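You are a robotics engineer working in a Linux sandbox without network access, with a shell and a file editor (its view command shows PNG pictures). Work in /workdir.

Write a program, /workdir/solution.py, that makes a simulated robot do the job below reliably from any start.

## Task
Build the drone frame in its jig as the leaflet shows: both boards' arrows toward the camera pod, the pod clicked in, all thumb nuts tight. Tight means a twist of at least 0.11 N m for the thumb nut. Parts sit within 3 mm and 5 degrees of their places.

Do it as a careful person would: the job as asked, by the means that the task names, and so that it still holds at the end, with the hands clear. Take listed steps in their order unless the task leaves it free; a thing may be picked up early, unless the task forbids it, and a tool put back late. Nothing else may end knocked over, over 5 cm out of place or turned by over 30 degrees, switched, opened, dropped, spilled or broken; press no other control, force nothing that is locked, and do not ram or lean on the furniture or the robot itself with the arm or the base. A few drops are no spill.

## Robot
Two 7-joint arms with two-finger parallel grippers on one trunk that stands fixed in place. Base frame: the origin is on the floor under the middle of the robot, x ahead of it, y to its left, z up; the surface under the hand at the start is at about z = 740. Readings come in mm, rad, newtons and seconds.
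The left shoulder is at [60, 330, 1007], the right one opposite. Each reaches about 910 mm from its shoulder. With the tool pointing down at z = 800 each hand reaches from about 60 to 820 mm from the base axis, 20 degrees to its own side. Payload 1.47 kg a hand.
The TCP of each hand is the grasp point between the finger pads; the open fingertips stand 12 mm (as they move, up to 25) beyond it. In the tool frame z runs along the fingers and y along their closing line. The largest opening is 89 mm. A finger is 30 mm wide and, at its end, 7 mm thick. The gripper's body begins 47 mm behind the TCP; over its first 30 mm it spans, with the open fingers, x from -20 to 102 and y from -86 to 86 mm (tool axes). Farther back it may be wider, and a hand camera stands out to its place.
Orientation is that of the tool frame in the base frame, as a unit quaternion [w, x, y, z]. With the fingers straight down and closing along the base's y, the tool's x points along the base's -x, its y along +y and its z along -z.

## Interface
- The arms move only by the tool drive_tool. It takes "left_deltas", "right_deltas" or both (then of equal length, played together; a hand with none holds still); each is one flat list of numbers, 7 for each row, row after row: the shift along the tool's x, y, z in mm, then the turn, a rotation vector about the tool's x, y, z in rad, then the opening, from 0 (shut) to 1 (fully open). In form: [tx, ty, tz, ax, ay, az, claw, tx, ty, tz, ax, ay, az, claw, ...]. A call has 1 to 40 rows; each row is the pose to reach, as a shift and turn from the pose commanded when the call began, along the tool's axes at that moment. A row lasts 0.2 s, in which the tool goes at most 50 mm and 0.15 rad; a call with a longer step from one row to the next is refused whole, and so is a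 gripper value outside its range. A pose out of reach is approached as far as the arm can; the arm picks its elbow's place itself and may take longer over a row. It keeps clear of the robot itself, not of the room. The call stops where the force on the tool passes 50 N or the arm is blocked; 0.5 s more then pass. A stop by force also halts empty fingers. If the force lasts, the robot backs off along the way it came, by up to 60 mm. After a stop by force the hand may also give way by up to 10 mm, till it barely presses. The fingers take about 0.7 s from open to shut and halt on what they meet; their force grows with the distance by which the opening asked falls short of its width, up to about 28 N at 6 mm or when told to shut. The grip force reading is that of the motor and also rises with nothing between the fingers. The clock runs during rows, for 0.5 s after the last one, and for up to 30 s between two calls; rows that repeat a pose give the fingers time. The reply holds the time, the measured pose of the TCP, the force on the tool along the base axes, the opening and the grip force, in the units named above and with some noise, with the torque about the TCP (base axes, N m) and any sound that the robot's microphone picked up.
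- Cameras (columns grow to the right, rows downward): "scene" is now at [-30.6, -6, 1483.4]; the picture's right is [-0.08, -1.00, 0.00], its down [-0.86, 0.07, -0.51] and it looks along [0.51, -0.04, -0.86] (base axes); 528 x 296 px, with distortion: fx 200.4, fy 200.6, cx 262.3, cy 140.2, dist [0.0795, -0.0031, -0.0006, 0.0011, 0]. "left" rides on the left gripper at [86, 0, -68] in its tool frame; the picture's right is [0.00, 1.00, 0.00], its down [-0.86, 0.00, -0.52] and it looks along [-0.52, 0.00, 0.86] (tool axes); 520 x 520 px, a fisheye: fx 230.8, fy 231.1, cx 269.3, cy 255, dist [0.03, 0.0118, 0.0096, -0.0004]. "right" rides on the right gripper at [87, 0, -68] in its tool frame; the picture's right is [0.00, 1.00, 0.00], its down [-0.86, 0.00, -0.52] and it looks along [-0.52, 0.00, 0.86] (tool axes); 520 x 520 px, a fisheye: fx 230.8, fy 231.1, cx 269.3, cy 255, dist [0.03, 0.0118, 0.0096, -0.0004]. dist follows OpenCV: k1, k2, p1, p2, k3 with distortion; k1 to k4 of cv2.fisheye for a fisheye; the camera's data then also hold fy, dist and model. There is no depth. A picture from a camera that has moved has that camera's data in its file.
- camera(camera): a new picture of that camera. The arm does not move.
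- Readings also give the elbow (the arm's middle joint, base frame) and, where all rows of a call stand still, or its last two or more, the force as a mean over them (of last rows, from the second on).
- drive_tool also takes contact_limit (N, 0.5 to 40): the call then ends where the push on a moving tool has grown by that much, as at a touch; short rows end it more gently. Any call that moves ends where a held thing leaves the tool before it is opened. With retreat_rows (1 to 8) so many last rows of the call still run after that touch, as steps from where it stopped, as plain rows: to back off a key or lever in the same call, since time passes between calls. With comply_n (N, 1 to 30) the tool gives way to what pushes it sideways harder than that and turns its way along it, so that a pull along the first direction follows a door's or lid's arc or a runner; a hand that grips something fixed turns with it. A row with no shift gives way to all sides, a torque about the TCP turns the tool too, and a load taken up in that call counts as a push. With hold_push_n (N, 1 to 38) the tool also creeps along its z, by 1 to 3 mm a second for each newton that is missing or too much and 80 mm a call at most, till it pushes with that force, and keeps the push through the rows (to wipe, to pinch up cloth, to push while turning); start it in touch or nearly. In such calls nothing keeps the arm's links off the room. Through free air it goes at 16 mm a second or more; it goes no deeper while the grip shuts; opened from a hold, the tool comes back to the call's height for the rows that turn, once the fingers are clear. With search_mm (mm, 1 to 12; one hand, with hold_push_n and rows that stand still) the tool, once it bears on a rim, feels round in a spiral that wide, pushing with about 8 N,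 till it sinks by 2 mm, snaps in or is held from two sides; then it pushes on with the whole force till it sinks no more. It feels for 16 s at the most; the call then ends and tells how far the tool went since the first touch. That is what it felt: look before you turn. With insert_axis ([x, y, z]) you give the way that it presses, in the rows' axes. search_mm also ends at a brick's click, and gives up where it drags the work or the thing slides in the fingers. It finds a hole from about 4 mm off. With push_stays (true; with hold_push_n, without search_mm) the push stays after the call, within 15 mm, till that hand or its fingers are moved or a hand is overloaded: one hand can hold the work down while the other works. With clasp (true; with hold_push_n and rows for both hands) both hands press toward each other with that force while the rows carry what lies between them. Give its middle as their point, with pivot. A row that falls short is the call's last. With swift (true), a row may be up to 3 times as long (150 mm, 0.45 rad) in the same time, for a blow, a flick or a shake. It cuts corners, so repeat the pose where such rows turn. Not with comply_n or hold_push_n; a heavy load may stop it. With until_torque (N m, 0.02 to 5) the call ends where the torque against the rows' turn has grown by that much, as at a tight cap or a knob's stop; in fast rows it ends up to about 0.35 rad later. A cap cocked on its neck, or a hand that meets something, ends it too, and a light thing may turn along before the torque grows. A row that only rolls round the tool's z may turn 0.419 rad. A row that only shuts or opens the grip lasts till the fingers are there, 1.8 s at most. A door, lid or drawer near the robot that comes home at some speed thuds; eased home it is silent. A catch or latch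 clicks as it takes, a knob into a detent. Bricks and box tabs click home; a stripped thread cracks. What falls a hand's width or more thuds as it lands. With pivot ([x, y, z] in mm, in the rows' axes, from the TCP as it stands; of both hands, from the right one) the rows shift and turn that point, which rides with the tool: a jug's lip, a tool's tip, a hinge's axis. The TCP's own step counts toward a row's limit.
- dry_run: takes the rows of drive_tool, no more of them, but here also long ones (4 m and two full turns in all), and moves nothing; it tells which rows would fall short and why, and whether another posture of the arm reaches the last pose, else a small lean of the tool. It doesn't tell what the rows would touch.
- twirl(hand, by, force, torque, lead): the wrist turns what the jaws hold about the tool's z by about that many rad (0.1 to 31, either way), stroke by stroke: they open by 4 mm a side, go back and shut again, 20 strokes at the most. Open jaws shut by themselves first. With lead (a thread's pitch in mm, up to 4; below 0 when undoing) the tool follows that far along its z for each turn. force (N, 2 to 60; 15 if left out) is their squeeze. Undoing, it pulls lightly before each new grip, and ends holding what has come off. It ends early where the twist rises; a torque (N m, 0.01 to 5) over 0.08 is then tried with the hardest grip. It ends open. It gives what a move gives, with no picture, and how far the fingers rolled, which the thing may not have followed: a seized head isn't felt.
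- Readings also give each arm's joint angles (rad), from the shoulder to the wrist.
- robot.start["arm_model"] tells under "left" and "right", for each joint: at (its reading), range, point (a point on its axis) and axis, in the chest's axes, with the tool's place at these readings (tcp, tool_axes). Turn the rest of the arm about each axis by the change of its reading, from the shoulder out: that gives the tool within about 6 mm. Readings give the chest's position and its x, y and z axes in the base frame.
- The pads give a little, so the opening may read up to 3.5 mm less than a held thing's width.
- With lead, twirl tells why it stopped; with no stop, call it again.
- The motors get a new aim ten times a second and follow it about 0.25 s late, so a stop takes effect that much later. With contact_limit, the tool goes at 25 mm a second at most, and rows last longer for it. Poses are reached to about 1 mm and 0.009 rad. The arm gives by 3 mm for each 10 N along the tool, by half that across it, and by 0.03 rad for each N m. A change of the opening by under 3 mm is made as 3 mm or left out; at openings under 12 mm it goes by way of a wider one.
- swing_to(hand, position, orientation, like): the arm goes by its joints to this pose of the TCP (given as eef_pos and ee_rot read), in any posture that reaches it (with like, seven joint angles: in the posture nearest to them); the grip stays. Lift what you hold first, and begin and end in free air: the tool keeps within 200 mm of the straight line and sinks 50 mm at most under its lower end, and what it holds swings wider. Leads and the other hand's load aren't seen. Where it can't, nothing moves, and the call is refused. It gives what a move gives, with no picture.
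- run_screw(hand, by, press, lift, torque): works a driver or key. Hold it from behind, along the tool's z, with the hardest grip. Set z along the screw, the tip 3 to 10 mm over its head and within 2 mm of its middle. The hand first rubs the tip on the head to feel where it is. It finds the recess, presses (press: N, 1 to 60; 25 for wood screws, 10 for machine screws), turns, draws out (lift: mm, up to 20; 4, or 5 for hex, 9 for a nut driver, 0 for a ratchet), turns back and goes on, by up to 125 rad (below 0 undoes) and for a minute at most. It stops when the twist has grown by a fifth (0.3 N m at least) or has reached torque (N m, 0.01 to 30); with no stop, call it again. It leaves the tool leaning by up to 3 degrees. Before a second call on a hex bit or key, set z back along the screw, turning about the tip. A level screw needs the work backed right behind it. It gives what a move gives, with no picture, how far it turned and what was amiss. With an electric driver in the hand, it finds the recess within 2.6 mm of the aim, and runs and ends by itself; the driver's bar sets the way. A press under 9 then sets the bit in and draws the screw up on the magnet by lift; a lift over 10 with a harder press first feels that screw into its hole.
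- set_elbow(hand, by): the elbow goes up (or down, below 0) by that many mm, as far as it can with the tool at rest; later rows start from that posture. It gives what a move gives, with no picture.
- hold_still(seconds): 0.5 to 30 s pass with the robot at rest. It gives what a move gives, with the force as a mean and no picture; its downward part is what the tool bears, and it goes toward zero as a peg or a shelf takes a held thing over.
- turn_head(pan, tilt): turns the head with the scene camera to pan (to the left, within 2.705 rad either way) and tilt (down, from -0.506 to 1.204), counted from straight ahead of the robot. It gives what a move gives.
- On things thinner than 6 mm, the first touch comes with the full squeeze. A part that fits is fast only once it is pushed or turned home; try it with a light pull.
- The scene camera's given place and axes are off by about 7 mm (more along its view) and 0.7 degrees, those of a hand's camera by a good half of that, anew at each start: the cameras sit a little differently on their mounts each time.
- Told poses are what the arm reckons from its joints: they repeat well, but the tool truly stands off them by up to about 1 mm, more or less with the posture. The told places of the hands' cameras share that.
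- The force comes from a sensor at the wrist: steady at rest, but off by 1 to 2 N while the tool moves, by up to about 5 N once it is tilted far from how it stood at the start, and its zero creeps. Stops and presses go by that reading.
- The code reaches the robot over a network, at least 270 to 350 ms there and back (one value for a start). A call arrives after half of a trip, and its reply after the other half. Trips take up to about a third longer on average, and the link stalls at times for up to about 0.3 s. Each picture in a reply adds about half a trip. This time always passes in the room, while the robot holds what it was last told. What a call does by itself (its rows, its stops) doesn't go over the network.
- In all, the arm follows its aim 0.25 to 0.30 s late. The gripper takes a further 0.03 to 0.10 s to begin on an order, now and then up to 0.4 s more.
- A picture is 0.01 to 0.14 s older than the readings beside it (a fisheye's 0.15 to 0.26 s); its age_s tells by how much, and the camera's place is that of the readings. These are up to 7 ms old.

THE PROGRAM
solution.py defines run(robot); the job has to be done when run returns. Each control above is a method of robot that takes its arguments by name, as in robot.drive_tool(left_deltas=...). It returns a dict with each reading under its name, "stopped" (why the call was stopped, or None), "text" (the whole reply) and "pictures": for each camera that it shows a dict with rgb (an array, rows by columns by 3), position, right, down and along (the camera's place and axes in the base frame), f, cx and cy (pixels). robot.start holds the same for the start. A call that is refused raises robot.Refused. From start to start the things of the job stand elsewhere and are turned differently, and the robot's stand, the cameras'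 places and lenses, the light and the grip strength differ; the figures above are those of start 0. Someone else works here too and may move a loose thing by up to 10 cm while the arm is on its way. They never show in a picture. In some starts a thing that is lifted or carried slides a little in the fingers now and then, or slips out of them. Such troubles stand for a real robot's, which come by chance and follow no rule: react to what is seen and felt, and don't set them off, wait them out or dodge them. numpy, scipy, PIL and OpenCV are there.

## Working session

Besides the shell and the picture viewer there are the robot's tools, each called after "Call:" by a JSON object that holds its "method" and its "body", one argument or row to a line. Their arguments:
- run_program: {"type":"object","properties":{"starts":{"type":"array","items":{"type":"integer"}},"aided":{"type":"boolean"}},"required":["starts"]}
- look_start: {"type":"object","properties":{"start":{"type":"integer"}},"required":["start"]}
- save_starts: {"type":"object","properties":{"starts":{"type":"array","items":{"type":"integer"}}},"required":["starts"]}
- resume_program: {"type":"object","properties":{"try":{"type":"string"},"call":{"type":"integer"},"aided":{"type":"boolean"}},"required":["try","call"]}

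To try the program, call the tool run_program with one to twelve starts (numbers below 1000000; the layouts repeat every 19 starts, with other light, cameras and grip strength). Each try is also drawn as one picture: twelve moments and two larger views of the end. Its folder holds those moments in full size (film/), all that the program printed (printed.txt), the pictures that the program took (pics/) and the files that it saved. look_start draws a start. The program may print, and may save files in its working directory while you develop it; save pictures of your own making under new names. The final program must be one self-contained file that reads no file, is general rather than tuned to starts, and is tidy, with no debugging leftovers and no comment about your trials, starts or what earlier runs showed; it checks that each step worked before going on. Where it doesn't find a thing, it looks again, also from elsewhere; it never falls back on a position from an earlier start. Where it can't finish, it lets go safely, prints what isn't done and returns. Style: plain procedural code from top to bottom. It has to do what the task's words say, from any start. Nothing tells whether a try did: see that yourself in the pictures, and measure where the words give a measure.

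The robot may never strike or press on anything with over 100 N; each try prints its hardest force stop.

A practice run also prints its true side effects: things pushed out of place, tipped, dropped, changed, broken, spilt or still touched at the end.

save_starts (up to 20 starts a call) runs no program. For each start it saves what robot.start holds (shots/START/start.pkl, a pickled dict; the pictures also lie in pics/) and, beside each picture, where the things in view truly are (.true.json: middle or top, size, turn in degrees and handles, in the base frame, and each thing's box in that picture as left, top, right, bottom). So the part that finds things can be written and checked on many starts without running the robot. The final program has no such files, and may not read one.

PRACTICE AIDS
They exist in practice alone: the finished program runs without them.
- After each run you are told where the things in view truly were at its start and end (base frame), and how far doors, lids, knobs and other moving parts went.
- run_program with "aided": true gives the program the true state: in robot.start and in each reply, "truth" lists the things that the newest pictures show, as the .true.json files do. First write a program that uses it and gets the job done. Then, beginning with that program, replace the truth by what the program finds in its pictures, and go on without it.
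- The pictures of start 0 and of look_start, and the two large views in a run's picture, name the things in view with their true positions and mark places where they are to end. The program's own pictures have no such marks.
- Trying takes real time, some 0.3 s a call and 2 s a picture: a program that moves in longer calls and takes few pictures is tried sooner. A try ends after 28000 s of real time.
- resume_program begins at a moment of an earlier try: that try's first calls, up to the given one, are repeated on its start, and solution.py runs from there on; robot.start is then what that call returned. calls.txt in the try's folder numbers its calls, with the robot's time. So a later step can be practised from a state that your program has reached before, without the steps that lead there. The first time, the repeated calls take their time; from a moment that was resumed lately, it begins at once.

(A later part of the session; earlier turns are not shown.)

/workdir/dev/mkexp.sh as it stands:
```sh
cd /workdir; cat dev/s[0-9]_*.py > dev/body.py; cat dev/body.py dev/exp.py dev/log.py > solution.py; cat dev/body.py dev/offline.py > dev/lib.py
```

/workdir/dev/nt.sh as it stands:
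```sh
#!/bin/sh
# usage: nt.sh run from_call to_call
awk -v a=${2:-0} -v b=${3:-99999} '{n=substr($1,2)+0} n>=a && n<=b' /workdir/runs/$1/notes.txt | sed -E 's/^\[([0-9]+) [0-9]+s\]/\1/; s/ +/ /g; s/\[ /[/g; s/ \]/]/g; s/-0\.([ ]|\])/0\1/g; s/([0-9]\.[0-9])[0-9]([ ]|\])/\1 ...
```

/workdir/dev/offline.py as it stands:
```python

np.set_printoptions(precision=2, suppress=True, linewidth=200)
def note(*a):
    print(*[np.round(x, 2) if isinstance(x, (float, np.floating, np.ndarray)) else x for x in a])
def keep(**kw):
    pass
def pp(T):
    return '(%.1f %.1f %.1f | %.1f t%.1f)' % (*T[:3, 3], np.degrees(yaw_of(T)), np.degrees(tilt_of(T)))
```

```bash
cd /workdir/dev; for s in 0 1 3 5; do echo "== $s"; sh nt.sh 031_start$s 0 9999 170; done
```

```text
== 0
0 fk ['(443.6 130.6 1023.7 | 180.0 t0.0)(443.8 131.1 1024.0 | 180.0 t0.0)', '(559.8 -336.0 1019.8 | 180.0 t0.2)(559.2 -336.4 1019.8 | 180.0 t0.1)']
5 left 0 True [0.6 -0.5 0.0 2.8 0.0 0.8 -1.0] True [1.0 0.2 -0.4 2.3 1.0 1.1 -2.4] True [0.9 -0.1 0.1 2.5 0.0 0.7 1.0]
8 left 1 True [0.7 -0.1 -0.6 2.5 -0.1 0.7 -1.3] True [2.0 -0.9 -1.6 2.7 0.9 0.3 -2.4] True [1.4 -0.0 -0.3 2.3 -0.0 0.7 0.4]
11 plain [0.5 -0.0 0.3 2.3 0. 0.7 0.9]
12 left 2 True [1.1 -0.2 -0.7 2.4 -0.1 1.1 0.0] True [0.9 0.4 0.4 2.2 -1.1 1.6 2.7] True [0.5 -0.0 0.3 2.3 0. 0.7 0.9]
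15 left 3 True [0.5 -0.6 0.1 2.9 -0.1 0.8 -1.6] True [2.2 0.4 -0.8 2.4 -1.0 1.0 2.5] True [1.8 0.1 -1.1 2.2 0.1 0.8 1.6]
20 left 4 True [1.4 0.0 -0.7 2.2 0.0 0.8 -1.4] True [1.7 0.1 -0.3 2.6 -1.5 1.1 2.7] True [0.7 -0.2 -0.0 2.6 0. 0.7 -2.3]
23 plain [0.1 1.3 1.7 1.8 1.7 -1.6 -3.0]
26 left 5 True [0.6 -0.5 0.1 2.9 -0.2 0.5 -2.1] True [1.7 1. -0.4 1.6 2.3 -1.2 -0.6] True [0.7 0.0 0.2 2.3 -0.0 0.7 -2.5]
29 left 6 True [0.5 0.1 -0.0 2.1 0.0 1.1 0.1] True [0.7 0.3 0.8 2.3 -1.2 1.3 2.5] True [0.4 -0.1 0.7 2.4 0.1 0.7 2.0]
36 left 7 True [0.4 0.1 0.2 2.1 0.1 0.8 1.1] True [-0.1 0.7 0.3 2.4 -1.7 -0.9 0.0] True [0.9 -0.0 0.0 2.4 0. 0.7 -0.7]
39 plain [1.2 -0.2 -0.4 2.6 -0.1 0.7 0.6]
40 left 8 True [0.7 -0.1 0.1 2.5 0.2 0.5 2.2] True [0.9 -0.2 0.4 2.8 -1.2 0.8 2.4] True [1.2 -0.2 -0.4 2.6 -0.1 0.7 0.6]
43 left 9 True [1.0 -0.3 -0.5 2.6 -0.1 0.8 1.] True [1.0 0.0 0.1 2.5 -1.3 0.9 2.3] True [1. -0.1 -0.1 2.4 -0.0 0.7 -0.4]
49 right 0 True [-0.6 -0.1 1.5 2.3 0.3 1.0 0.3] True [0.4 -0.0 0.1 2.7 1.5 0.9 -2.5] True [1.1 -0.1 0.0 2.4 0. 0.7 -2.0]
52 right 1 True [0.7 0.4 -0.1 1.8 0.0 1.0 -0.4] True [0.5 0.1 -0.0 2.3 1.1 1.0 -2.4] True [0.7 0.0 0.2 2.3 -0.0 0.7 2.4]
55 plain [-1.4 -0.2 2.3 2.1 0.2 0.8 -0.2]
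56 right 2 True [0.4 -0.1 0.0 2.4 -0.1 1.0 -0.2] True [-0.6 -0.7 1.9 2.3 -0.5 0.8 2.2] True [-1.4 -0.2 2.3 2.1 0.2 0.8 -0.2]
59 right 3 True [-1.4 -0.3 2.0 2.1 0.4 0.8 1.4] True [-0.5 -0.6 2.0 2.3 -0.6 0.9 2.3] True [-0.5 0.2 1.6 2.3 -0.3 0.8 1.5]
66 right 4 True [0.1 0.0 0.1 2.2 -0.0 0.9 -0.2] True [1.3 0.0 0.1 2.7 -1.8 1.0 2.7] True [1.1 0.0 -0.1 2.3 0.0 0.7 0.3]
69 plain [2.6 -0.8 -1.4 2.3 -0.9 1.1 -0.9]
70 right 5 True [0.5 -0.6 -0.4 2.8 -0.1 1.0 0.8] True [2.1 -1.6 -1.8 2.4 -0.6 0.9 -1.3] True [2.6 -0.8 -1.4 2.3 -0.9 1.1 -0.9]
77 right 6 True [0.4 -0.2 0.0 2.5 0. 0.7 1.2] True [1.1 0.0 -0.6 2.5 1.5 0.9 -2.4] True [0.8 0.1 0 2.1 0. 0.8 0.4]
80 right 7 True [0.9 0.1 -0.1 2.2 0.0 0.8 2.6] True [1.0 -0.0 0.3 2.6 -1.3 0.9 2.5] True [1.4 -0.2 -0.3 2.6 -0.1 0.7 0.2]
83 plain [2.0 -0.6 -0.9 2.7 -0.6 0.9 -1.6]
84 right 8 True [1.3 0. -0.3 2.3 0.1 0.9 0.5] True [2.1 -1.0 -1.6 2.5 -0.2 0.9 -1.7] True [2.0 -0.6 -0.9 2.7 -0.6 0.9 -1.6]
91 right 9 True [0.4 -0.4 -0.1 2.7 0. 0.9 0.5] True [1.1 0.6 -0.6 2.5 -1.1 -1.4 0.1] True [1.1 0.0 -0.0 2.3 0. 0.7 -2.6]
== 1
0 fk ['(387.6 52.8 1080.3 | -179.9 t0.0)(387.8 52.5 1080.1 | 180.0 t0.1)', '(362.0 -288.6 1081.5 | 179.9 t0.1)(361.9 -288.5 1081.1 | 179.9 t0.2)']
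7 left 0 True [0.3 0.4 -0.0 1.6 -0.0 1.0 -0.3] True [1.3 0.2 -0.1 2.3 -1.8 0.8 2.5] True [0.9 0.3 0.0 1.9 -0.0 0.8 -2.2]
10 left 1 True [0.5 0.7 -0.5 1.2 0.4 1.4 0.2] True [2. 0.9 -1.0 1.8 -0.4 0.9 2.1] True [1.4 0.5 -0.7 1.7 0.4 1.0 2.1]
15 plain [0.3 0.0 0.4 2.2 -0.0 0.8 -0.3]
16 left 2 True [0.2 0.3 0.0 1.9 0.0 1.2 0.1] True [0.9 0.4 0.3 2.0 -1.0 1.3 2.4] True [0.3 0.0 0.4 2.2 -0.0 0.8 -0.3]
21 left 3 True [0.2 0.4 0.3 1.8 -0.5 0.7 -1.9] True [-0.4 1.8 1.6 2.2 0.5 -0.7 -2.2] True [0.8 0.4 0.0 1.8 -0.0 0.9 -1.4]
26 left 4 True [0.5 -0.0 -0.1 2.4 -0.2 0.6 -2.] True [0.6 0.8 0.8 2.3 1.0 -1.5 -0.4] True [0.7 0.2 0.0 2.1 -0.0 0.8 0.4]
29 plain [1.1 0.6 -0.4 1.4 0.3 1.0 0.7]
30 left 5 True [0.3 0.0 0.0 2.3 -0.2 0.7 -1.6] True [0.3 0.3 0.3 2.1 1.6 0.6 -2.3] True [1.1 0.6 -0.4 1.4 0.2 1.0 0.7]
35 left 6 True [1.0 0.7 -0.8 1.5 0.6 1.1 2.3] True [0.3 0.4 0.3 2.0 1.4 0.6 -2.2] True [0.8 0.4 0.0 1.7 -0.0 0.9 -2.3]
38 left 7 True [0.9 0.5 -0.6 1.7 0.4 1.1 0.5] True [2.2 0.8 -1.2 2.3 -0.5 0.2 1.8] True [1. 0.2 -0.2 2.0 0.0 0.8 -1.9]
41 plain [0.6 0.1 0.3 2.2 -0.0 0.8 -0.8]
42 left 8 True [1.0 0.6 -0.5 1.5 0.2 1.3 -0.3] True [0.6 0.3 0.3 2.7 0.2 -0.9 -0.1] True [0.6 0.1 0.3 2.2 -0.0 0.8 -0.8]
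45 left 9 True [0.5 0.3 0.1 1.9 -0.0 0.8 0.1] True [1.4 0.5 -0.0 1.9 -1.2 1.3 2.5] True [0.4 0.4 0.5 1.8 -0.2 0.9 -0.9]
49 right 0 True [-0.0 -0.0 0.2 2.4 0.0 0.7 -2.3] True [0.2 0.4 0.7 2.1 -1.1 1.4 2.5] True [-0.7 0.2 1.1 2.2 -0.2 0.8 -0.7]
52 right 1 True [-0.7 -0.0 1.4 2.3 -0.1 0.8 -1.1] True [-0.8 0.6 1.2 2.3 0.7 0.6 -2.1] True [-0.9 -0.5 1.5 2.3 0.6 0.9 -0.9]
57 plain [0.0 -0.0 0.5 2.4 0.0 0.7 2.4]
58 right 2 True [0.4 0.3 -0.0 1.8 -0.0 1.0 -0.3] True [0.3 -0.0 -0.1 2.7 1.5 1.0 -2.6] True [0.0 -0.0 0.5 2.4 0.0 0.7 2.4]
63 right 3 True [-0.2 0.1 0.1 2.1 -0.0 0.8 2.0] True [0.1 0.0 0.7 2.6 -1.9 0.9 2.6] True [0.4 0.0 0.1 2.3 0 0.7 -1.2]
66 right 4 True [0.3 0.4 -0.0 1.6 -0.0 1.1 -0.1] True [0.4 -0.1 0.6 2.7 -1.2 1. 2.5] True [0.9 -0.2 -0.3 2.5 -0.1 0.7 -1.5]
69 plain [0.1 -0.0 0.7 2.3 0.0 0.7 1.9]
70 right 5 True [0.5 0.5 -0.3 1.6 0.1 0.9 0.8] True [0.0 0.0 0.3 2.4 1.1 0.9 -2.4] True [0.1 -0.0 0.7 2.3 0.0 0.7 1.9]
75 right 6 True [0.1 -0.2 0.0 2.6 0.0 0.7 2.1] True [1.0 0.2 -0.8 2.3 1.1 1.4 -2.6] True [1.1 -0.2 -0.4 2.6 -0.1 0.7 -1.6]
78 right 7 True [0.6 0.1 -0.6 2.1 -0.1 1.0 -0.7] True [-0.6 -0.8 1.8 2.5 -0.4 0.8 2.2] True [0.1 -0.2 0.5 2.6 0.2 0.7 1.0]
81 plain [0.3 -0.1 0.1 2.5 0.0 0.7 -1.9]
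82 right 8 True [0.4 -0.0 0.1 2.4 -0.4 0.6 -1.7] True [0.2 0.1 -0.0 2.5 1.2 1.2 -2.6] True [0.3 -0.1 0.1 2.5 0.0 0.7 -1.9]
85 right 9 True [-0.1 0.2 -0.0 2.0 0.1 0.9 0.9] True [1.7 -0.9 -1.6 2.6 0.1 0.5 -1.7] True [1.8 -0.2 -1.0 2.4 -0.2 0.7 -1.8]
== 3
0 fk ['(377.7 102.7 1094.2 | -179.8 t0.1)(377.7 102.5 1093.6 | -179.9 t0.0)', '(406.9 -219.5 1071.4 | -179.9 t0.1)(407.0 -219.5 1071.0 | 180.0 t0.1)']
7 left 0 True [0.5 0.3 -0.2 1.9 -0.0 0.8 -1.7] True [0.4 0.5 1.0 2.2 -1.5 1.4 2.4] True [1.0 0. 0.0 2.3 0 0.7 0.8]
10 left 1 True [0.8 0.4 0. 1.6 0.1 1.2 0.2] True [1.5 0.4 -0.0 2.0 -0.9 1.3 2.5] True [1.1 -0.0 -0.0 2.4 0 0.7 2.4]
13 plain [1.9 1.3 -1.7 1.8 -1.7 -1.6 3.0]
16 left 2 True [0.6 -0.4 -0.4 2.7 -0.2 0.7 2.5] True [0.6 0.6 -0.3 2.1 -1.9 -1.2 0.4] True [1.2 0.0 -0.1 2.3 0. 0.7 2.0]
21 left 3 True [0.9 0.4 -0.1 1.8 0.4 1.0 1.1] True [-0.8 1.2 1.2 2.2 -3.0 -0.0 1.6] True [0.7 0.3 0.0 1.9 -0.0 0.9 -2.3]
24 left 4 True [1.2 -0.0 -0.9 2.3 -0.0 0.7 2.3] True [1.8 0.4 -0.4 2.1 -0.8 1.1 2.4] True [1.2 0.1 -0.3 2.1 0.0 0.8 0.]
27 plain [1.2 0.2 -0.3 2.0 0.1 0.8 1.5]
28 left 5 True [1.1 0.0 -0.5 2.3 0.3 0.9 1.0] True [1.5 0.1 -0.2 2.6 -1.9 1.0 2.7] True [1.2 0.2 -0.3 2.0 0.1 0.8 1.5]
31 left 6 True [0.9 0.2 -0.0 1.9 0.0 0.8 -0.2] True [0.3 0.4 0.1 2.0 1.1 1.2 -2.4] True [0.9 0.3 0.0 1.9 0 0.8 -1.1]
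36 left 7 True [0.9 0.3 -0.1 1.8 -0.0 1.1 -0.4] True [0.8 -0.0 0.1 2.5 -2.2 0.3 2.5] True [0.9 0. 0 2.3 0 0.7 -0.4]
39 plain [1.2 0.1 -0.1 2.2 0.0 0.8 -2.5]
40 left 8 True [0.8 0.6 -0.0 1.4 -0.3 1.0 -1.4] True [2.0 0.5 -0.5 2.1 -0.9 1.2 2.4] True [1.2 0.1 -0.1 2.2 0.0 0.8 -2.5]
45 left 9 True [1.0 -0.1 -0.4 2.5 -0.1 0.7 -1.3] True [-0.4 -0.8 1.6 2.7 -0.4 -0.3 1.4] True [0.9 -0.0 0.0 2.4 0. 0.7 2.4]
49 right 0 True [0 0.2 0.7 2.1 -0.3 1.0 -0.6] True [-0.2 0.2 0.4 2.4 0.9 1.3 -2.7] True [0.0 -0.2 0.7 2.5 0.2 0.7 -2.6]
54 right 1 True [0.3 0.1 0.0 2.1 0 0.8 -1.5] True [0.1 0.2 0.0 2.4 0.9 1.3 -2.6] True [0.1 -0.6 0.6 2.8 0.4 0.9 -1.1]
59 plain [0.3 -0.1 0.6 2.5 0.1 0.7 -2.4]
60 right 2 True [0.0 0.2 0.0 2.0 0 0.8 -2.3] True [0.0 0.2 0.2 2.4 1.0 1.3 -2.6] True [0.3 -0.1 0.6 2.5 0.1 0.7 -2.4]
65 right 3 True [0.2 0.2 -0.1 2.0 -0.2 0.9 -1.1] True [-0.5 -0.7 1.8 2.3 -0.3 0.8 2.0] True [-1.1 -0.1 2. 2.3 0.1 0.8 -0.2]
70 right 4 True [0.2 -0.3 0.0 2.7 0.0 0.7 2.1] True [1.8 -1.1 -1.7 2.8 0.1 0.1 -1.7] True [1.4 -0.0 -0.5 2.4 -0.0 0.7 -0.0]
73 plain [1.2 -0.1 -0.4 2.4 -0.0 0.7 -1.5]
74 right 5 True [1.2 0.3 -0.7 1.9 0.1 1.0 -0.6] True [0.9 0.3 -0.7 2.3 1.3 1.4 -2.6] True [1.2 -0.1 -0.4 2.4 -0.0 0.7 -1.5]
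77 right 6 True [1.0 0 -0.3 2.3 -0.0 0.9 -0.3] True [2.1 -0.5 -1.5 2.6 0.8 0.5 -2.1] True [1.6 -0.0 -0.8 2.4 -0.0 0.7 -1.6]
84 right 7 True [0.3 -0.0 -0.0 2.4 0 0.7 2.5] True [0.5 0.0 0.4 2.5 -1.6 0.7 2.3] True [0.3 0.1 0.2 2.1 -0.0 0.8 -0.2]
87 plain [0.7 -0.0 0.1 2.3 0. 0.7 1.3]
88 right 8 True [0.3 -0.4 -0.1 2.8 -0.1 0.8 -1.9] True [0.7 -0.1 0.5 2.7 -1.3 0.7 2.4] True [0.7 -0.0 0.1 2.3 0. 0.7 1.3]
91 right 9 True [0.6 -0.0 0.1 2.4 0.1 0.7 1.5] True [0.8 0.0 0.4 2.5 -1.2 1.0 2.5] True [1.1 -0.2 -0.2 2.5 -0.0 0.7 -0.3]
== 5
0 fk ['(459.7 55.1 1014.4 | -179.9 t0.0)(459.4 55.2 1014.0 | 180.0 t0.0)', '(382.9 -258.4 1075.8 | -180.0 t0.1)(383.4 -258.4 1076.4 | -179.9 t0.0)']
5 left 0 True [0.2 0.2 -0.1 2.1 0.2 0.7 1.8] True [-0.7 1.4 1.3 1.9 -0.6 0.7 -1.1] True [-0.1 0.8 1.0 1.5 -0.8 1.2 -0.5]
10 left 1 True [-0.5 0.8 1.3 1.9 -1.1 1.1 -1.8] True [-0.5 0.8 0.9 2.6 -0.4 -0.7 -0.6] True [0.6 0.2 0. 2.0 -0.0 0.8 2.6]
13 plain [0.2 0.4 0.5 1.7 -0.3 0.9 -1.0]
14 left 2 True [0.3 0.7 0.2 1.2 -0.1 1.3 0.2] True [1.2 0.5 -0.1 1.9 -1.2 1.2 2.4] True [0.2 0.4 0.5 1.7 -0.3 0.9 -1.0]
17 left 3 True [0.1 0.2 0.0 2.0 0.1 1.1 0.4] True [0.0 0.6 0.4 1.8 1.0 1.0 -2.3] True [1.0 0.5 -0.2 1.6 0.1 0.9 0.8]
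20 left 4 True [0.7 0.3 -0.2 1.9 0.1 1.0 -0.0] True [0.4 0.3 0.2 2.0 1.3 0.6 -2.1] True [1.3 0.6 -0.6 1.5 0.4 1.0 1.6]
25 plain [0.4 0.4 0.4 1.8 -0.2 0.9 -1.5]
26 left 5 True [0.4 0.9 -0.1 0.9 0.0 1.3 -0.5] True [-0.3 0.5 0.8 2.2 1.5 0.6 -2.5] True [0.4 0.4 0.4 1.8 -0.2 0.9 -1.5]
31 left 6 True [0.1 0.0 0.1 2.3 -0.1 0.8 -0.9] True [0.1 0.4 0.4 2.0 2.2 0.3 -2.6] True [0.7 0.4 -0.0 1.7 0.0 0.9 0.8]
36 left 7 True [0.3 0.5 -0.2 1.5 0.2 1.0 1.0] True [1.2 0.5 -0.8 2.3 -0.8 -0.8 0.6] True [0.7 0.3 0.0 1.9 -0.0 0.8 -2.6]
39 plain [1.5 0.5 -0.9 1.8 0.5 1.0 1.4]
40 left 8 True [0.9 0.6 -0.2 1.5 0.0 1.2 -0.7] True [2.0 1.1 -1.2 1.7 -0.0 1. 1.8] True [1.5 0.5 -0.9 1.8 0.5 1.0 1.4]
47 left 9 True [0.1 0.6 -0.0 1.5 0.0 1.0 2.1] True [0.6 0.2 0.1 2.2 -2.1 0.3 2.4] True [0.8 0.3 -0.0 1.8 0.0 0.9 1.1]
53 right 0 True [-0.1 0.7 0.1 1.3 -0.1 1.1 -2.1] True [0.2 0.7 0.8 2.4 1.0 -1.5 -0.3] True [0.3 0.0 0.1 2.2 -0.0 0.8 -0.9]
56 right 1 True [0.3 0.5 -0.0 1.5 0.1 0.9 2.1] True [-0.9 1.2 1.2 2.2 -1.0 0.3 -0.5] True [-0.4 1.0 1.3 1.6 -1.0 1.3 -1.7]
61 plain [-1.8 -0.2 2.3 2.1 0.2 0.8 -1.8]
62 right 2 True [0 0.1 0.2 2.2 -0.3 0.5 -2.3] True [-0.8 -1.1 1.7 2.4 0.4 0.5 1.2] True [-1.8 -0.2 2.3 2.1 0.2 0.8 -1.8]
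67 right 3 True [0.1 0.6 0.0 1.5 -0.0 1.0 -1.7] True [-0.2 0.2 0.3 2.3 1.3 1.0 -2.5] True [0.2 0.1 0.3 2.1 -0.0 0.8 0.5]
70 right 4 True [0.1 0.3 0.3 1.8 -0.5 0.8 -1.5] True [-0.5 0.5 0.8 2.2 1.1 0.9 -2.5] True [0.0 0.4 0.6 1.8 -0.3 0.9 -2.0]
75 plain [0.7 0.3 -0.1 1.8 0.0 0.9 0.6]
76 right 5 True [0.0 0.4 0.0 1.7 -0.0 1.1 0.0] True [-0.7 1.0 1.3 2.4 0.5 -0.5 -1.5] True [0.7 0.3 -0.1 1.8 0.0 0.9 0.6]
81 right 6 True [0.2 0.1 0.1 2.1 -0.4 0.6 -1.8] True [0.2 0.6 0.8 2.4 1.1 -1.3 -0.4] True [0.3 0.0 0.2 2.3 -0.0 0.7 -2.6]
86 right 7 True [0.2 0.2 0.0 2.0 0.1 0.9 1.1] True [0.7 0.1 0.1 2.5 -1.9 0.8 2.6] True [0.5 0.1 0.0 2.2 -0.0 0.8 0.9]
89 plain [0.7 0.1 -0.0 2.1 0.0 0.8 -1.1]
90 right 8 True [0.3 0.6 -0.1 1.5 0.4 1.0 1.4] True [1.1 0.1 -0.2 2.4 -1.6 0.7 2.4] True [0.7 0.1 -0.0 2.1 0.0 0.8 -1.1]
95 right 9 True [0.4 0.5 -0.3 1.5 -0.1 0.9 -1.5] True [2.1 0.8 -1.2 2.2 3.0 0.0 -2.0] True [0.5 0.3 0.0 1.9 -0.0 0.8 -1.3]
```

```bash
cd /workdir/dev; cp exp.py exp_swing.py; : > exp.py; sh mkexp.sh; cat t16.py | head -40; (time OMP_NUM_THREADS=1 timeout 560 python3 t16.py) 2>&1 | tail -60 | cut -c1-220
```

```text
import lib as L, data, viz, cv2, numpy as np, sys, time, pickle
from multiprocessing import Pool
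class R: pass
def setup(run):
    lay=data.start_of(run)%19
    r=R(); r.start=pickle.load(open(f'/workdir/shots/{lay}/start.pkl','rb')); L.begin(r)
    vs=[v for v in data.survey(L,run) if 'orbit' not in v['stack']]; L.STATE['frame']=L.STATE['jig']
    for k in L.KIT: L.update(k,[v for v in vs if v['hand']==('left' if 'arm' in k or 'plate' in k else 'right')])
    return vs
def one(run):
    vs=setup(run); s='L%d %s'%(data.start_of(run)%19,[len(v) for v in L.STATE['loose'].values()]); t0=time.time()
    for k in L.KIT:
        s+=' |'
        while L.missing(k) and L.STATE['loose'][k]:
            t=L.next_task(k)
            if t is None: s+=' NONE'; break
            plan,part,seat=t
            lean=abs(np.degrees(plan['grip']['lean']))
            s+=' %s%s%.0f'%(plan['hand'][0].upper(),('/%.0f:'%lean if lean>1 else ''),plan['cost'])+('*' if plan['seat'] is None else '')+('' if plan['grip']['firm'] else 'm')
            L.STATE['loose'][k]=[p for p in L.STATE['loose'][k] if p is not part]; L.STATE['mounted'].append((k,seat))
    return s+' %.0fs'%(time.time()-t0)
if __name__=='__main__':
    print('\n'.join(Pool(2).map(one,data.RUNS)))
L0 [4, 1, 1, 1, 1, 4, 1, 4] | L1 L0 L0 L2 | L3 | R/6:4 | R2 | R0 | R1 R1 R1 R1 | L0 | R0 R0 R0 R0 29s
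L1 [4, 1, 1, 1, 1, 4, 1, 3] | R1 R/6:6 L8*m L0 | L3 | R3 | R2 | R0 | R1 R1 R1 R1 | L1 | R0 R0 R0 25s
L2 [3, 1, 1, 1, 1, 4, 1, 4] | L8*m L2 L2 | L3 | R3 | R2 | R0 | R1 R1 R1 R1 | L0 | R0 R0 R0 R0 22s
L3 [3, 1, 1, 1, 1, 4, 1, 4] | L2 L2 L/6:1 | L3 | R3 | R2 | R0 | R1 R1 R1 R1 | L0 | R0 R0 R0 R0 24s
L4 [4, 1, 1, 1, 1, 4, 1, 4] | L1 L0 L0 L0 | L3 | R3 | R2 | R0 | R1 R1 R1 R/6:1 | L0 | R0 R0 R0 R0 25s
L5 [4, 1, 1, 1, 1, 4, 1, 4] | L8*m L/11:7 L/6:2 L/21:9 | L3 | R3 | R3 | R0 | R1 R1 R/11:5 R/16:12 | L0 | R0 R0 R0 R0 20s
L6 [4, 1, 1, 1, 1, 4, 1, 3] | L0 L0 L0 L0 | L3 | R3 | R2 | R2 | R1 R1 R1 R/6:1 | L0 | R0 R0 R0 23s
L7 [4, 1, 1, 1, 1, 4, 1, 4] | L0 L0 L0 L0 | L3 | R/6:3 | R2 | R2 | R1 R1 R1 R1 | L0 | R0 R0 R0 R0 24s
L8 [4, 1, 1, 1, 1, 4, 1, 4] | L0 L0 L0 L0 | L3 | R3 | R3 | R2 | R1 R1 R1 R1 | L0 | R0 R0 R0 R0 26s
L9 [4, 1, 1, 1, 1, 4, 1, 4] | L/6:2 L1 L/11:2 L0 | L3 | R3 | R2 | R0 | R1 R1 R1 R1 | L0 | R0 R0 R0 R0 25s
L10 [4, 1, 1, 1, 1, 4, 1, 4] | L/6:1 L0 L/6:1 L/16:13*m | L3 | L4 | R/6:4 | R9* | R/16:7 R/6:4 R/11:4 R/11:4 | L0 | L0 L/6:1 L/6:5 R0 31s
L11 [4, 1, 1, 1, 1, 4, 1, 4] | L1 L/6:1 L0 L/11:10*m | L3 | R3 | R2 | R0 | R1 R1 R1 R/11:3 | L0 | R0 R0 R0 R0 30s
L12 [4, 1, 1, 1, 1, 4, 1, 4] | L0 L0 L0 L0 | L3 | R3 | R3 | L5 | L/6:2 R3 R1 R1 | L0 | L1 R3 R0 R0 26s
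L13 [4, 1, 1, 1, 1, 4, 1, 4] | L0 L0 L0 L0 | L3 | R3 | R3 | R/11:8 | R/6:4 R3 R/6:1 R/11:7 | L0 | L0 L0 L0 R0 24s
L14 [4, 1, 1, 1, 1, 4, 1, 4] | L/6:2 L2 L1 L0 | L3 | R3 | R2 | R0 | R1 R1 R1 R/6:1 | L0 | R0 R0 R0 R6 27s
L15 [4, 1, 1, 1, 1, 4, 1, 4] | R/21:7 L6 L1 L0 | L3 | R3 | R2 | R7 | R1 R1 R1 R/6:2 | L1 | R0 R0 R0 R0 25s
L16 [4, 1, 1, 1, 1, 4, 1, 4] | L/6:1 L0 L0 L0 | L3 | R3 | R2 | R0 | R1 R1 R1 R1 | L0 | R0 R0 R0 R0 31s
L17 [4, 1, 1, 1, 1, 4, 1, 3] | L0 L0 L0 L/6:9*m | L3 | R3 | R2 | R0 | R1 R1 R1 R/6:1 | L0 | R0 R0 R0 32s
L18 [4, 1, 1, 1, 1, 4, 1, 4] | L/11:3 L1 L1 L/11:10*m | L3 | R3 | R2 | R/6:1 | R/6:1 R/6:3 R/6:2 R/16:9 | L0 | R/6:1 R0 R0 R0 31s

real	7m15.606s
user	13m52.335s
sys	0m11.814s
```

```bash
cd /workdir/dev; cat exp.py | wc -c; sh mkexp.sh; cp ../solution.py sol_032.py
```

```text
0
```

Call:
{"method": "run_program", "body": {
  "starts": [55,56,59,67]
}}

```text
start 55: the program ran to its end; ended at 1410 s after 766 calls; force stops 0; side effects: none; picture: runs/032_start55/film.png
truly, at the start (base frame, mm): motor arm middle [548.0, 364.0, 772.0], turned -3.0 degrees; motor arm middle [656.0, 308.0, 762.0], turned 90.0 degrees; motor arm middle [541.0, 248.0, 772.0], turned -3.0 degrees; motor arm middle [655.0, 174.0, 767.0], turned 164.0 degrees; middle plate middle [397.0, 216.0, 755.0], turned -93.0 degrees; top plate middle [404.0, 333.0, 756.0], turned -93.0 degrees; speed controller middle [418.0, -210.0, 757.0], turned -90.0 degrees; flight controller middle [418.0, -292.0, 757.0], turned -90.0 degrees; spacer middle [591.0, -293.0, 759.0], turned 39.0 degrees; spacer middle [585.0, -143.0, 754.0], turned 92.0 degrees; spacer middle [659.0, -270.0, 754.0], turned -7.0 degrees; spacer middle [757.0, -225.0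, 754.0], turned -59.0 degrees; thumb nut middle [515.0, -386.0, 745.0], turned 172.0 degrees; thumb nut middle [388.0, -383.0, 745.0], turned 9.0 degrees; thumb nut middle [468.0, -386.0, 745.0], turned -171.0 degrees; thumb nut middle [512.0, -342.0, 751.0], turned 64.0 degrees
truly, at the end (base frame, mm): motor arm middle [587.0, -58.0, 772.0], turned -46.0 degrees; motor arm middle [589.0, 58.0, 772.0], turned 44.0 degrees; motor arm middle [472.0, -56.0, 772.0], turned -135.0 degrees; motor arm middle [473.0, 60.0, 772.0], turned 134.0 degrees; middle plate middle [531.0, 1.0, 760.0], turned 90.0 degrees; top plate middle [530.0, -18.0, 793.0], turned -91.0 degrees; spacer middle [497.0, -31.0, 776.0], turned 48.0 degrees; spacer middle [563.0, 34.0, 776.0], turned -160.0 degrees; spacer middle [498.0, 34.0, 776.0], turned 68.0 degrees; spacer middle [562.0, -32.0, 776.0], turned 61.0 degrees; camera pod middle [531.0, 75.0, 774.0], turned -90.0 degrees; large kit tray middle [483.0, 281.0, 747.0], turned -93.0 degrees; hardware tray middle [500.0, -262.0, 748.0], turned -90.0 degrees
Done: the frame is built and its nuts are tight.
real 4831 s, began 18:41:17

start 56: the program ran to its end; ended at 1435 s after 756 calls; force stops 0; side effects: none; picture: runs/032_start56/film.png
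truly, at the start (base frame, mm): motor arm middle [650.0, 368.0, 772.0], turned 2.0 degrees; motor arm middle [652.0, 310.0, 772.0], turned 2.0 degrees; motor arm middle [654.0, 252.0, 772.0], turned 2.0 degrees; motor arm middle [787.0, 257.0, 759.0], turned -99.0 degrees; middle plate middle [514.0, 206.0, 755.0], turned -88.0 degrees; top plate middle [510.0, 323.0, 756.0], turned -88.0 degrees; speed controller middle [504.0, -245.0, 757.0], turned -87.0 degrees; flight controller middle [507.0, -327.0, 757.0], turned -87.0 degrees; spacer middle [760.0, -180.0, 754.0], turned 65.0 degrees; spacer middle [793.0, -123.0, 754.0], turned 44.0 degrees; spacer middle [753.0, -149.0, 754.0], turned -44.0 degrees; spacer middle [694.0, -142.0, 754.0], turned 105.0 degrees; thumb nut middle [447.0, -243.0, 745.0], turned 168.0 degrees; thumb nut middle [634.0, -361.0, 751.0], turned -88.0 degrees; thumb nut middle [611.0, -158.0, 745.0], turned -179.0 degrees; thumb nut middle [569.0, -149.0, 745.0], turned 12.0 degrees
truly, at the end (base frame, mm): motor arm middle [573.0, 59.0, 772.0], turned 136.0 degrees; motor arm middle [689.0, 58.0, 772.0], turned 45.0 degrees; motor arm middle [688.0, -58.0, 772.0], turned -46.0 degrees; motor arm middle [573.0, -57.0, 772.0], turned -135.0 degrees; middle plate middle [631.0, 0.0, 760.0], turned 180.0 degrees; top plate middle [631.0, -18.0, 793.0], turned -90.0 degrees; speed controller middle [631.0, 0.0, 766.0], turned -91.0 degrees; spacer middle [598.0, 34.0, 776.0], turned 2.0 degrees; spacer middle [598.0, -32.0, 776.0], turned 10.0 degrees; spacer middle [664.0, 33.0, 776.0], turned 68.0 degrees; thumb nut middle [664.0, 34.0, 798.0], turned 124.0 degrees; thumb nut middle [664.0, -32.0, 798.0], turned -94.0 degrees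; thumb nut middle [598.0, 34.0, 798.0], turned 70.0 degrees; thumb nut middle [598.0, -32.0, 798.0], turned -19.0 degrees; camera pod middle [631.0, 75.0, 774.0], turned -90.0 degrees; hardware tray middle [588.0, -293.0, 748.0], turned -87.0 degrees
Done: the frame is built and its nuts are tight.
real 5794 s, began 18:41:17

start 59: the program ran to its end; ended at 1537 s after 815 calls; force stops 0; side effects: none; picture: runs/032_start59/film.png
truly, at the start (base frame, mm): motor arm middle [559.0, 326.0, 772.0], turned -9.0 degrees; motor arm middle [549.0, 269.0, 772.0], turned -9.0 degrees; motor arm middle [540.0, 212.0, 772.0], turned -9.0 degrees; motor arm middle [531.0, 155.0, 772.0], turned -9.0 degrees; middle plate middle [394.0, 194.0, 755.0], turned -99.0 degrees; top plate middle [412.0, 309.0, 756.0], turned -99.0 degrees; speed controller middle [367.0, -236.0, 757.0], turned -90.0 degrees; flight controller middle [366.0, -318.0, 757.0], turned -90.0 degrees; spacer middle [668.0, -299.0, 754.0], turned 117.0 degrees; spacer middle [581.0, -421.0, 754.0], turned 168.0 degrees; spacer middle [604.0, -389.0, 754.0], turned -113.0 degrees; spacer middle [551.0, -229.0, 759.0], turned -146.0 degrees; thumb nut middle [383.0, -428.0, 745.0], turned 177.0 degrees; thumb nut middle [292.0, -434.0, 745.0], turned -161.0 degrees; thumb nut middle [462.0, -347.0, 751.0], turned -80.0 degrees; thumb nut middle [432.0, -199.0, 751.0], turned -50.0 degrees
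truly, at the end (base frame, mm): motor arm middle [422.0, 10.0, 772.0], turned 135.0 degrees; motor arm middle [537.0, -108.0, 772.0], turned -46.0 degrees; motor arm middle [421.0, -106.0, 772.0], turned -136.0 degrees; motor arm middle [538.0, 9.0, 772.0], turned 46.0 degrees; middle plate middle [480.0, -49.0, 760.0], turned 179.0 degrees; top plate middle [479.0, -68.0, 793.0], turned -90.0 degrees; speed controller middle [479.0, -49.0, 766.0], turned -91.0 degrees; spacer middle [512.0, -82.0, 776.0], turned 179.0 degrees; spacer middle [446.0, -82.0, 776.0], turned -164.0 degrees; spacer middle [448.0, -16.0, 776.0], turned 156.0 degrees; spacer middle [513.0, -16.0, 776.0], turned 157.0 degrees; thumb nut middle [447.0, -16.0, 798.0], turned 157.0 degrees; thumb nut middle [446.0, -82.0, 798.0], turned -66.0 degrees; thumb nut middle [512.0, -82.0, 798.0], turned -78.0 degrees; camera pod middle [481.0, 25.0, 774.0], turned -91.0 degrees; hardware tray middle [449.0, -288.0, 748.0], turned -90.0 degrees
Done: the frame is built and its nuts are tight.
real 5042 s, began 18:41:15

start 67: the program ran to its end; ended at 1387 s after 767 calls; force stops 0; side effects: none; picture: runs/032_start67/film.png
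truly, at the start (base frame, mm): motor arm middle [805.0, 447.0, 759.0], turned 79.0 degrees; motor arm middle [685.0, 431.0, 772.0], turned 5.0 degrees; motor arm middle [691.0, 373.0, 772.0], turned 5.0 degrees; motor arm middle [774.0, 313.0, 772.0], turned -159.0 degrees; middle plate middle [553.0, 319.0, 755.0], turned -85.0 degrees; top plate middle [543.0, 435.0, 756.0], turned -85.0 degrees; speed controller middle [518.0, -110.0, 757.0], turned -90.0 degrees; flight controller middle [518.0, -192.0, 757.0], turned -90.0 degrees; spacer middle [753.0, -200.0, 754.0], turned -147.0 degrees; spacer middle [771.0, -104.0, 754.0], turned -8.0 degrees; spacer middle [667.0, -215.0, 759.0], turned -68.0 degrees; spacer middle [756.0, -62.0, 754.0], turned 73.0 degrees; thumb nut middle [520.0, -281.0, 745.0], turned 82.0 degrees; thumb nut middle [607.0, -143.0, 751.0], turned 93.0 degrees; thumb nut middle [450.0, -42.0, 745.0], turned -87.0 degrees; thumb nut middle [614.0, -91.0, 751.0], turned 137.0 degrees
truly, at the end (base frame, mm): motor arm middle [689.0, 158.0, 772.0], turned 44.0 degrees; motor arm middle [573.0, 160.0, 772.0], turned 134.0 degrees; motor arm middle [687.0, 42.0, 772.0], turned -47.0 degrees; motor arm middle [572.0, 44.0, 772.0], turned -135.0 degrees; middle plate middle [630.0, 101.0, 760.0], turned 0.0 degrees; top plate middle [630.0, 82.0, 793.0], turned -91.0 degrees; speed controller middle [630.0, 101.0, 766.0], turned -90.0 degrees; spacer middle [598.0, 134.0, 776.0], turned -145.0 degrees; spacer middle [597.0, 68.0, 776.0], turned 21.0 degrees; spacer middle [664.0, 133.0, 776.0], turned 76.0 degrees; thumb nut middle [597.0, 69.0, 798.0], turned -140.0 degrees; thumb nut middle [663.0, 134.0, 798.0], turned 10.0 degrees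; thumb nut middle [597.0, 135.0, 798.0], turned 33.0 degrees; thumb nut middle [663.0, 68.0, 798.0], turned 102.0 degrees; camera pod middle [631.0, 175.0, 774.0], turned -90.0 degrees; large kit tray middle [629.0, 396.0, 747.0], turned -85.0 degrees
Done: the frame is built and its nuts are tight.
real 4824 s, began 18:41:15
```

```bash
cd /workdir/dev; for s in 55 56 59 67; do echo "== $s"; sh nt.sh 032_start$s 0 9999 210 | grep -E "LOST|UNSEATED|NOT TAKEN|redirected|search|not arrived|refused|changed|touched|no hover|tight|resisted|^[0-9]+ arm|pod [0-9]"; done; python3 - <<'E'
import cv2,numpy as np
ims=[]
for s in (55,56,59,67):
    im=cv2.imread('/workdir/runs/032_start%d/film.png'%s); print(im.shape)
E
ls ../runs/032_start55 ../runs/032_start55/film
```

```text
== 55
67 touched, tips -1.3 [-0.1 0.4 0.2] feel 2.5
254 pod 18 [1.2 -0.1 -0.7] [-8.1 -6.6 18.8] 
255 pod 26 [1.2 -0.4 -1.9] [-11.7 -11.1 26.3] snap
255 pod 34 [1.2 -0.4 -1.9] [-11.7 -11.1 26.3] snap
260 not arrived right (688.4 -217.3 865.0 | -120.0 t0.0) (686.4 -217.4 847.9 | -120.1 t0.1) [0.1 0.6 0.0 1.4 -0.0 1.0 2.2]
301 search [-2.8 -2.9 0.1] [0.6 1.2 0.3] stopped in row 4 (right hand): it sank and bears again, or is held from two sides; the commanded pose is now the measured one
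481 search [1.6 2.6 0.5] [-0.6 0.2 -0.2] stopped in row 4 (right hand): it sank and bears again, or is held from two sides; the commanded pose is now the measured one
594 arm 45 right 180 0 7.1 4.6 (0.7 232)
602 arm 45 right 180 0 7.1 0.1 (0.7 234)
605 arm 135 right 0 0 6.7 4.9 (0.7 245)
613 arm 135 right 0 0 6.7 0.3 (0.7 245)
616 arm -135 right 0 0 6.7 -3.2 (0.7 245)
624 arm -135 right 0 0 6.7 0.0 (0.7 245)
627 arm -45 right 180 -6 7.6 -0.7 (0.7 236)
634 resisted 37.8 -0.0 [-0.9 1.2 -0.7] stopped in row 8 (right hand): the torque grew by the amount asked; the commanded pose is now the measured one
643 resisted 37.2 -0.0 [-0.3 0.8 -1.1] stopped in row 8 (right hand): the torque grew by the amount asked; the commanded pose is now the measured one
652 resisted 38.2 -0.0 [-0.1 0.5 -0.5] stopped in row 10 (right hand): the torque grew by the amount asked; the commanded pose is now the measured one
661 resisted 37.3 0.0 [-1.5 0.6 -1.] stopped in row 7 (right hand): the torque grew by the amount asked; the commanded pose is now the measured one
666 arm 45 right 0 0 7.2 0.3 (0.7 245)
671 arm 135 right 0 0 6.7 0.1 (0.7 245)
674 arm -135 right 0 0 6.7 -0.2 (0.7 245)
677 arm -45 right 180 -6 7.6 0.1 (0.7 236)
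697 tight [8 12 7 2 -4 8 15 15 23] zero 0.0 snap
719 tight [5 5 9 9 9 12 17 20 21] zero 0.0 snap
739 tight [4 8 11 12 16 17 21] zero 0.0 snap
761 tight [2 3 6 6 9 11 16 22 24] zero 0.0 snap
== 56
153 touched, tips 1.5 [-0.2 0. 0.6] feel 2.5
257 pod 18 [1.2 0.6 -0.4] [-4.7 -3.8 17.3] 
258 pod 26 [0.7 0.8 -1.3] [-11.5 -7.7 26.8] snap
258 pod 34 [0.7 0.8 -1.3] [-11.5 -7.7 26.8] snap
263 not arrived right (678.2 -202.4 865.0 | 75.0 t6.0) (677.3 -203.4 847.6 | 75.3 t5.7) [-0.2 0.6 0.4 1.5 -0.2 0.9 -0.9]
296 touched, tips 20.6 [-0.9 -0.6 5.] feel 0.0
296 NOT TAKEN (759.8 -181.0 785.7 | 14.9 t6.3) None
316 search [-1.9 -1.9 -2.1] [1.1 2.5 6.7] None
321 not arrived right (693.9 -165.0 865.0 | 15.0 t6.0) (689.4 -170.0 858.5 | 14.0 t5.3) [0.0 0.6 0.2 1.4 -0.1 0.9 0.1]
362 search [-0.6 1.3 -1.6] [-0.1 -0.5 1.3] stopped in row 4 (right hand): it sank and bears again, or is held from two sides; the commanded pose is now the measured one
368 not arrived left (631.9 0.0 865.0 | -89.2 t0.0) (630.5 -0.7 863.4 | -89.4 t0.3) [0.5 0.7 0.0 1.2 -0.0 1.1 -1.0]
418 search [-1.0 -2.2 0.1] [1.5 1.3 0.6] stopped in row 4 (right hand): it sank and bears again, or is held from two sides; the commanded pose is now the measured one
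577 arm 45 right 0 0 7.1 0.9 (0.6 245)
580 arm 135 right 0 0 6.7 3.1 (0.7 245)
588 arm 135 right 0 0 6.7 0.0 (0.7 245)
591 arm -135 right 0 6 7.9 -1.3 (0.7 245)
595 arm -45 left 0 6 9.0 1.6 (0.7 245)
603 arm -45 left 0 6 8.0 -0.1 (0.7 245)
610 resisted 37.5 -0.0 [0. -0.6 1.] stopped in row 7 (left hand): the torque grew by the amount asked; the commanded pose is now the measured one
619 resisted 38.0 0.0 [-1.5 0.8 1.3] stopped in row 9 (left hand): the torque grew by the amount asked; the commanded pose is now the measured one
628 resisted 38.2 0.0 [-0.6 -0.6 1.2] stopped in row 10 (left hand): the torque grew by the amount asked; the commanded pose is now the measured one
637 resisted 38.0 0.0 [-1.5 0.5 1.] stopped in row 10 (left hand): the torque grew by the amount asked; the commanded pose is now the measured one
642 arm 45 left 0 0 6.7 1.6 (0.7 245)
645 arm 135 left 0 0 7.2 0.8 (0.7 245)
649 arm -135 right 0 6 8.9 -1.4 (0.6 245)
654 arm -45 left 0 6 9.0 -0.0 (0.6 245)
678 tight [3 5 5 6 1 0 9 7 14 11 17 18 19] zero 0.0 snap
701 tight [5 -2 4 10 10 7 11 13 17 19] zero 0.0 snap
726 tight [-2 -1 0 3 4 3 8 10 11 14 18 21] zero 0.0 snap
751 tight [1 6 7 5 6 1 -4 9 4 15 16 23] zero 0.0 snap
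== 59
87 touched, tips 1.1 [-0.1 -0.4 0.7] feel 2.5
105 not arrived left (622.8 204.3 865.0 | 110.8 t0.0) (622.3 206.3 865.9 | 111.2 t0.2) [0.2 0.4 -0.0 1.7 0.0 0.9 2.1]
134 touched, tips 0.7 [-0.3 -0.3 1.] feel 2.5
138 not arrived right (546.2 -115.9 865.0 | -44.9 t0.0) (548.0 -116.6 863.9 | -44.7 t0.3) [-0.2 0.4 0.7 1.9 -0.3 0.9 1.4]
166 LOST (610.1 317.8 865.0 | -69.2 t0.1) stopped in row 5 (left hand): the held thing left the tool; the commanded pose is now the measured one
195 touched, tips 1.3 [0. 0.2 0.5] feel 2.5
213 changed motor arm (471.1 164.9 744.8 | -9.8 t10.2) -> ['(470.7 164.3 753.9 | -9.5 t0.0)']
310 search [0.6 -1.4 0.3] [0.3 1.8 5.7] None
315 not arrived right (367.5 -257.6 865.0 | -90.6 t0.0) (371.4 -260.9 864.1 | -89.4 t0.5) [-0.1 -0.3 0.3 2.7 0.1 0.8 1.6]
356 pod 18 [0.8 0.7 -0.5] [-6.5 -5.4 17.4] 
357 pod 26 [0.3 0.5 -1.7] [-10.2 -10.5 26.2] snap
357 pod 34 [0.3 0.5 -1.7] [-10.2 -10.5 26.2] snap
362 not arrived right (646.1 -346.7 865.0 | -135.0 t0.0) (645.2 -348.3 851.2 | -135.0 t0.3) [-0.2 0.5 0.2 1.7 -0.1 0.9 2.4]
657 arm 45 right 0 0 6.7 2.0 (0.6 245)
665 arm 45 right 0 0 6.7 0.1 (0.7 245)
668 arm 135 right 0 0 6.7 -1.3 (0.7 245)
671 arm -135 right 0 0 6.7 -0.6 (0.7 245)
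674 arm -45 right 180 0 6.7 0.3 (0.7 234)
681 resisted 38.0 -0.0 [-0.7 -0.2 0.4] stopped in row 10 (right hand): the torque grew by the amount asked; the commanded pose is now the measured one
690 resisted 37.6 -0.0 [0.5 -0.3 0.5] stopped in row 8 (right hand): the torque grew by the amount asked; the commanded pose is now the measured one
699 resisted 38.4 0.0 [0.6 0.4 0.3] stopped in row 10 (right hand): the torque grew by the amount asked; the commanded pose is now the measured one
708 resisted 37.8 -0.0 [-0.3 -0.8 0.3] stopped in row 9 (right hand): the torque grew by the amount asked; the commanded pose is now the measured one
715 arm 45 right 0 0 6.7 0.1 (0.7 245)
718 arm 135 right 0 0 6.7 -1.1 (0.7 245)
721 arm -135 right 0 0 6.7 -1.5 (0.7 245)
724 arm -45 right 180 0 6.7 1.2 (0.7 234)
739 tight [8 16 16 20] zero 0.0 snap
762 tight [3 0 4 4 6 13 8 15 17 19] zero 0.0 snap
784 tight [-1 -1 3 5 9 15 12 19 22] zero 0.0 snap
808 tight [4 6 9 11 6 5 -5 8 18 19 20] zero 0.0 snap
== 67
114 touched, tips 1.9 [0.1 0.2 2.6] feel 0.0
154 touched, tips 0.8 [0.9 0. 1.1] feel 2.5
279 pod 18 [1.9 -0.8 -0.1] [-4.8 2.2 17.5] 
280 pod 26 [1.9 -0.8 -1.1] [-8.3 3.7 26.] snap
280 pod 34 [1.9 -0.8 -1.1] [-8.3 3.7 26.] snap
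285 not arrived left (390.0 500.0 967.0 | 133.0 t0.0) (387.3 499.1 953.4 | 133.3 t0.4) [-0.4 -0.3 -0.0 2.4 -0.0 1.0 1.8]
588 arm 45 left 180 0 6.7 6.3 (0.7 232)
596 arm 45 left 180 0 6.7 1.0 (0.7 235)
599 arm 135 left 0 0 6.7 4.1 (0.8 245)
607 arm 135 left 0 0 6.7 -0.5 (0.7 245)
610 arm -135 left 180 -11 8.8 -3.6 (0.7 237)
618 arm -135 left 180 -11 8.7 0.1 (0.7 238)
621 arm -45 left 0 0 6.7 -0.2 (0.8 245)
630 resisted 38.0 0.0 [1.4 0.1 0.7] stopped in row 10 (left hand): the torque grew by the amount asked; the commanded pose is now the measured one
639 resisted 37.6 -0.0 [2.8 0.3 0.7] stopped in row 8 (left hand): the torque grew by the amount asked; the commanded pose is now the measured one
648 resisted 38.0 -0.0 [2.1 -0.4 0.8] stopped in row 9 (left hand): the torque grew by the amount asked; the commanded pose is now the measured one
657 resisted 37.8 -0.0 [0.7 0. 1.] stopped in row 9 (left hand): the torque grew by the amount asked; the commanded pose is now the measured one
662 arm 45 left 180 0 6.7 -1.4 (0.7 232)
665 arm 135 left 0 0 6.7 -0.7 (0.7 245)
668 arm -135 left 180 -11 8.9 -0.3 (0.7 238)
673 arm -45 left 0 0 6.7 0.0 (0.7 245)
698 tight [4 10 7 9 14 18 14 7 6 2 0 18 17 15] zero 0.0 snap
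720 tight [-2 4 11 12 8 13 15 17 25] zero 0.0 snap
739 tight [7 9 12 17 20 14] zero 0.0 snap
762 tight [5 7 7 11 3 1 8 12 19 20] zero 0.0 snap
(1000, 1280, 3)
(1000, 1280, 3)
(1000, 1280, 3)
(1000, 1280, 3)
../runs/032_start55:
calls.txt
film
film.png
log.pkl
notes.txt
pics
printed.txt
solution.py

../runs/032_start55/film:
00_0s.png
01_36s.png
02_97s.png
03_164s.png
04_232s.png
05_329s.png
06_508s.png
07_705s.png
08_868s.png
09_1013s.png
10_1251s.png
11_1410s.png
```

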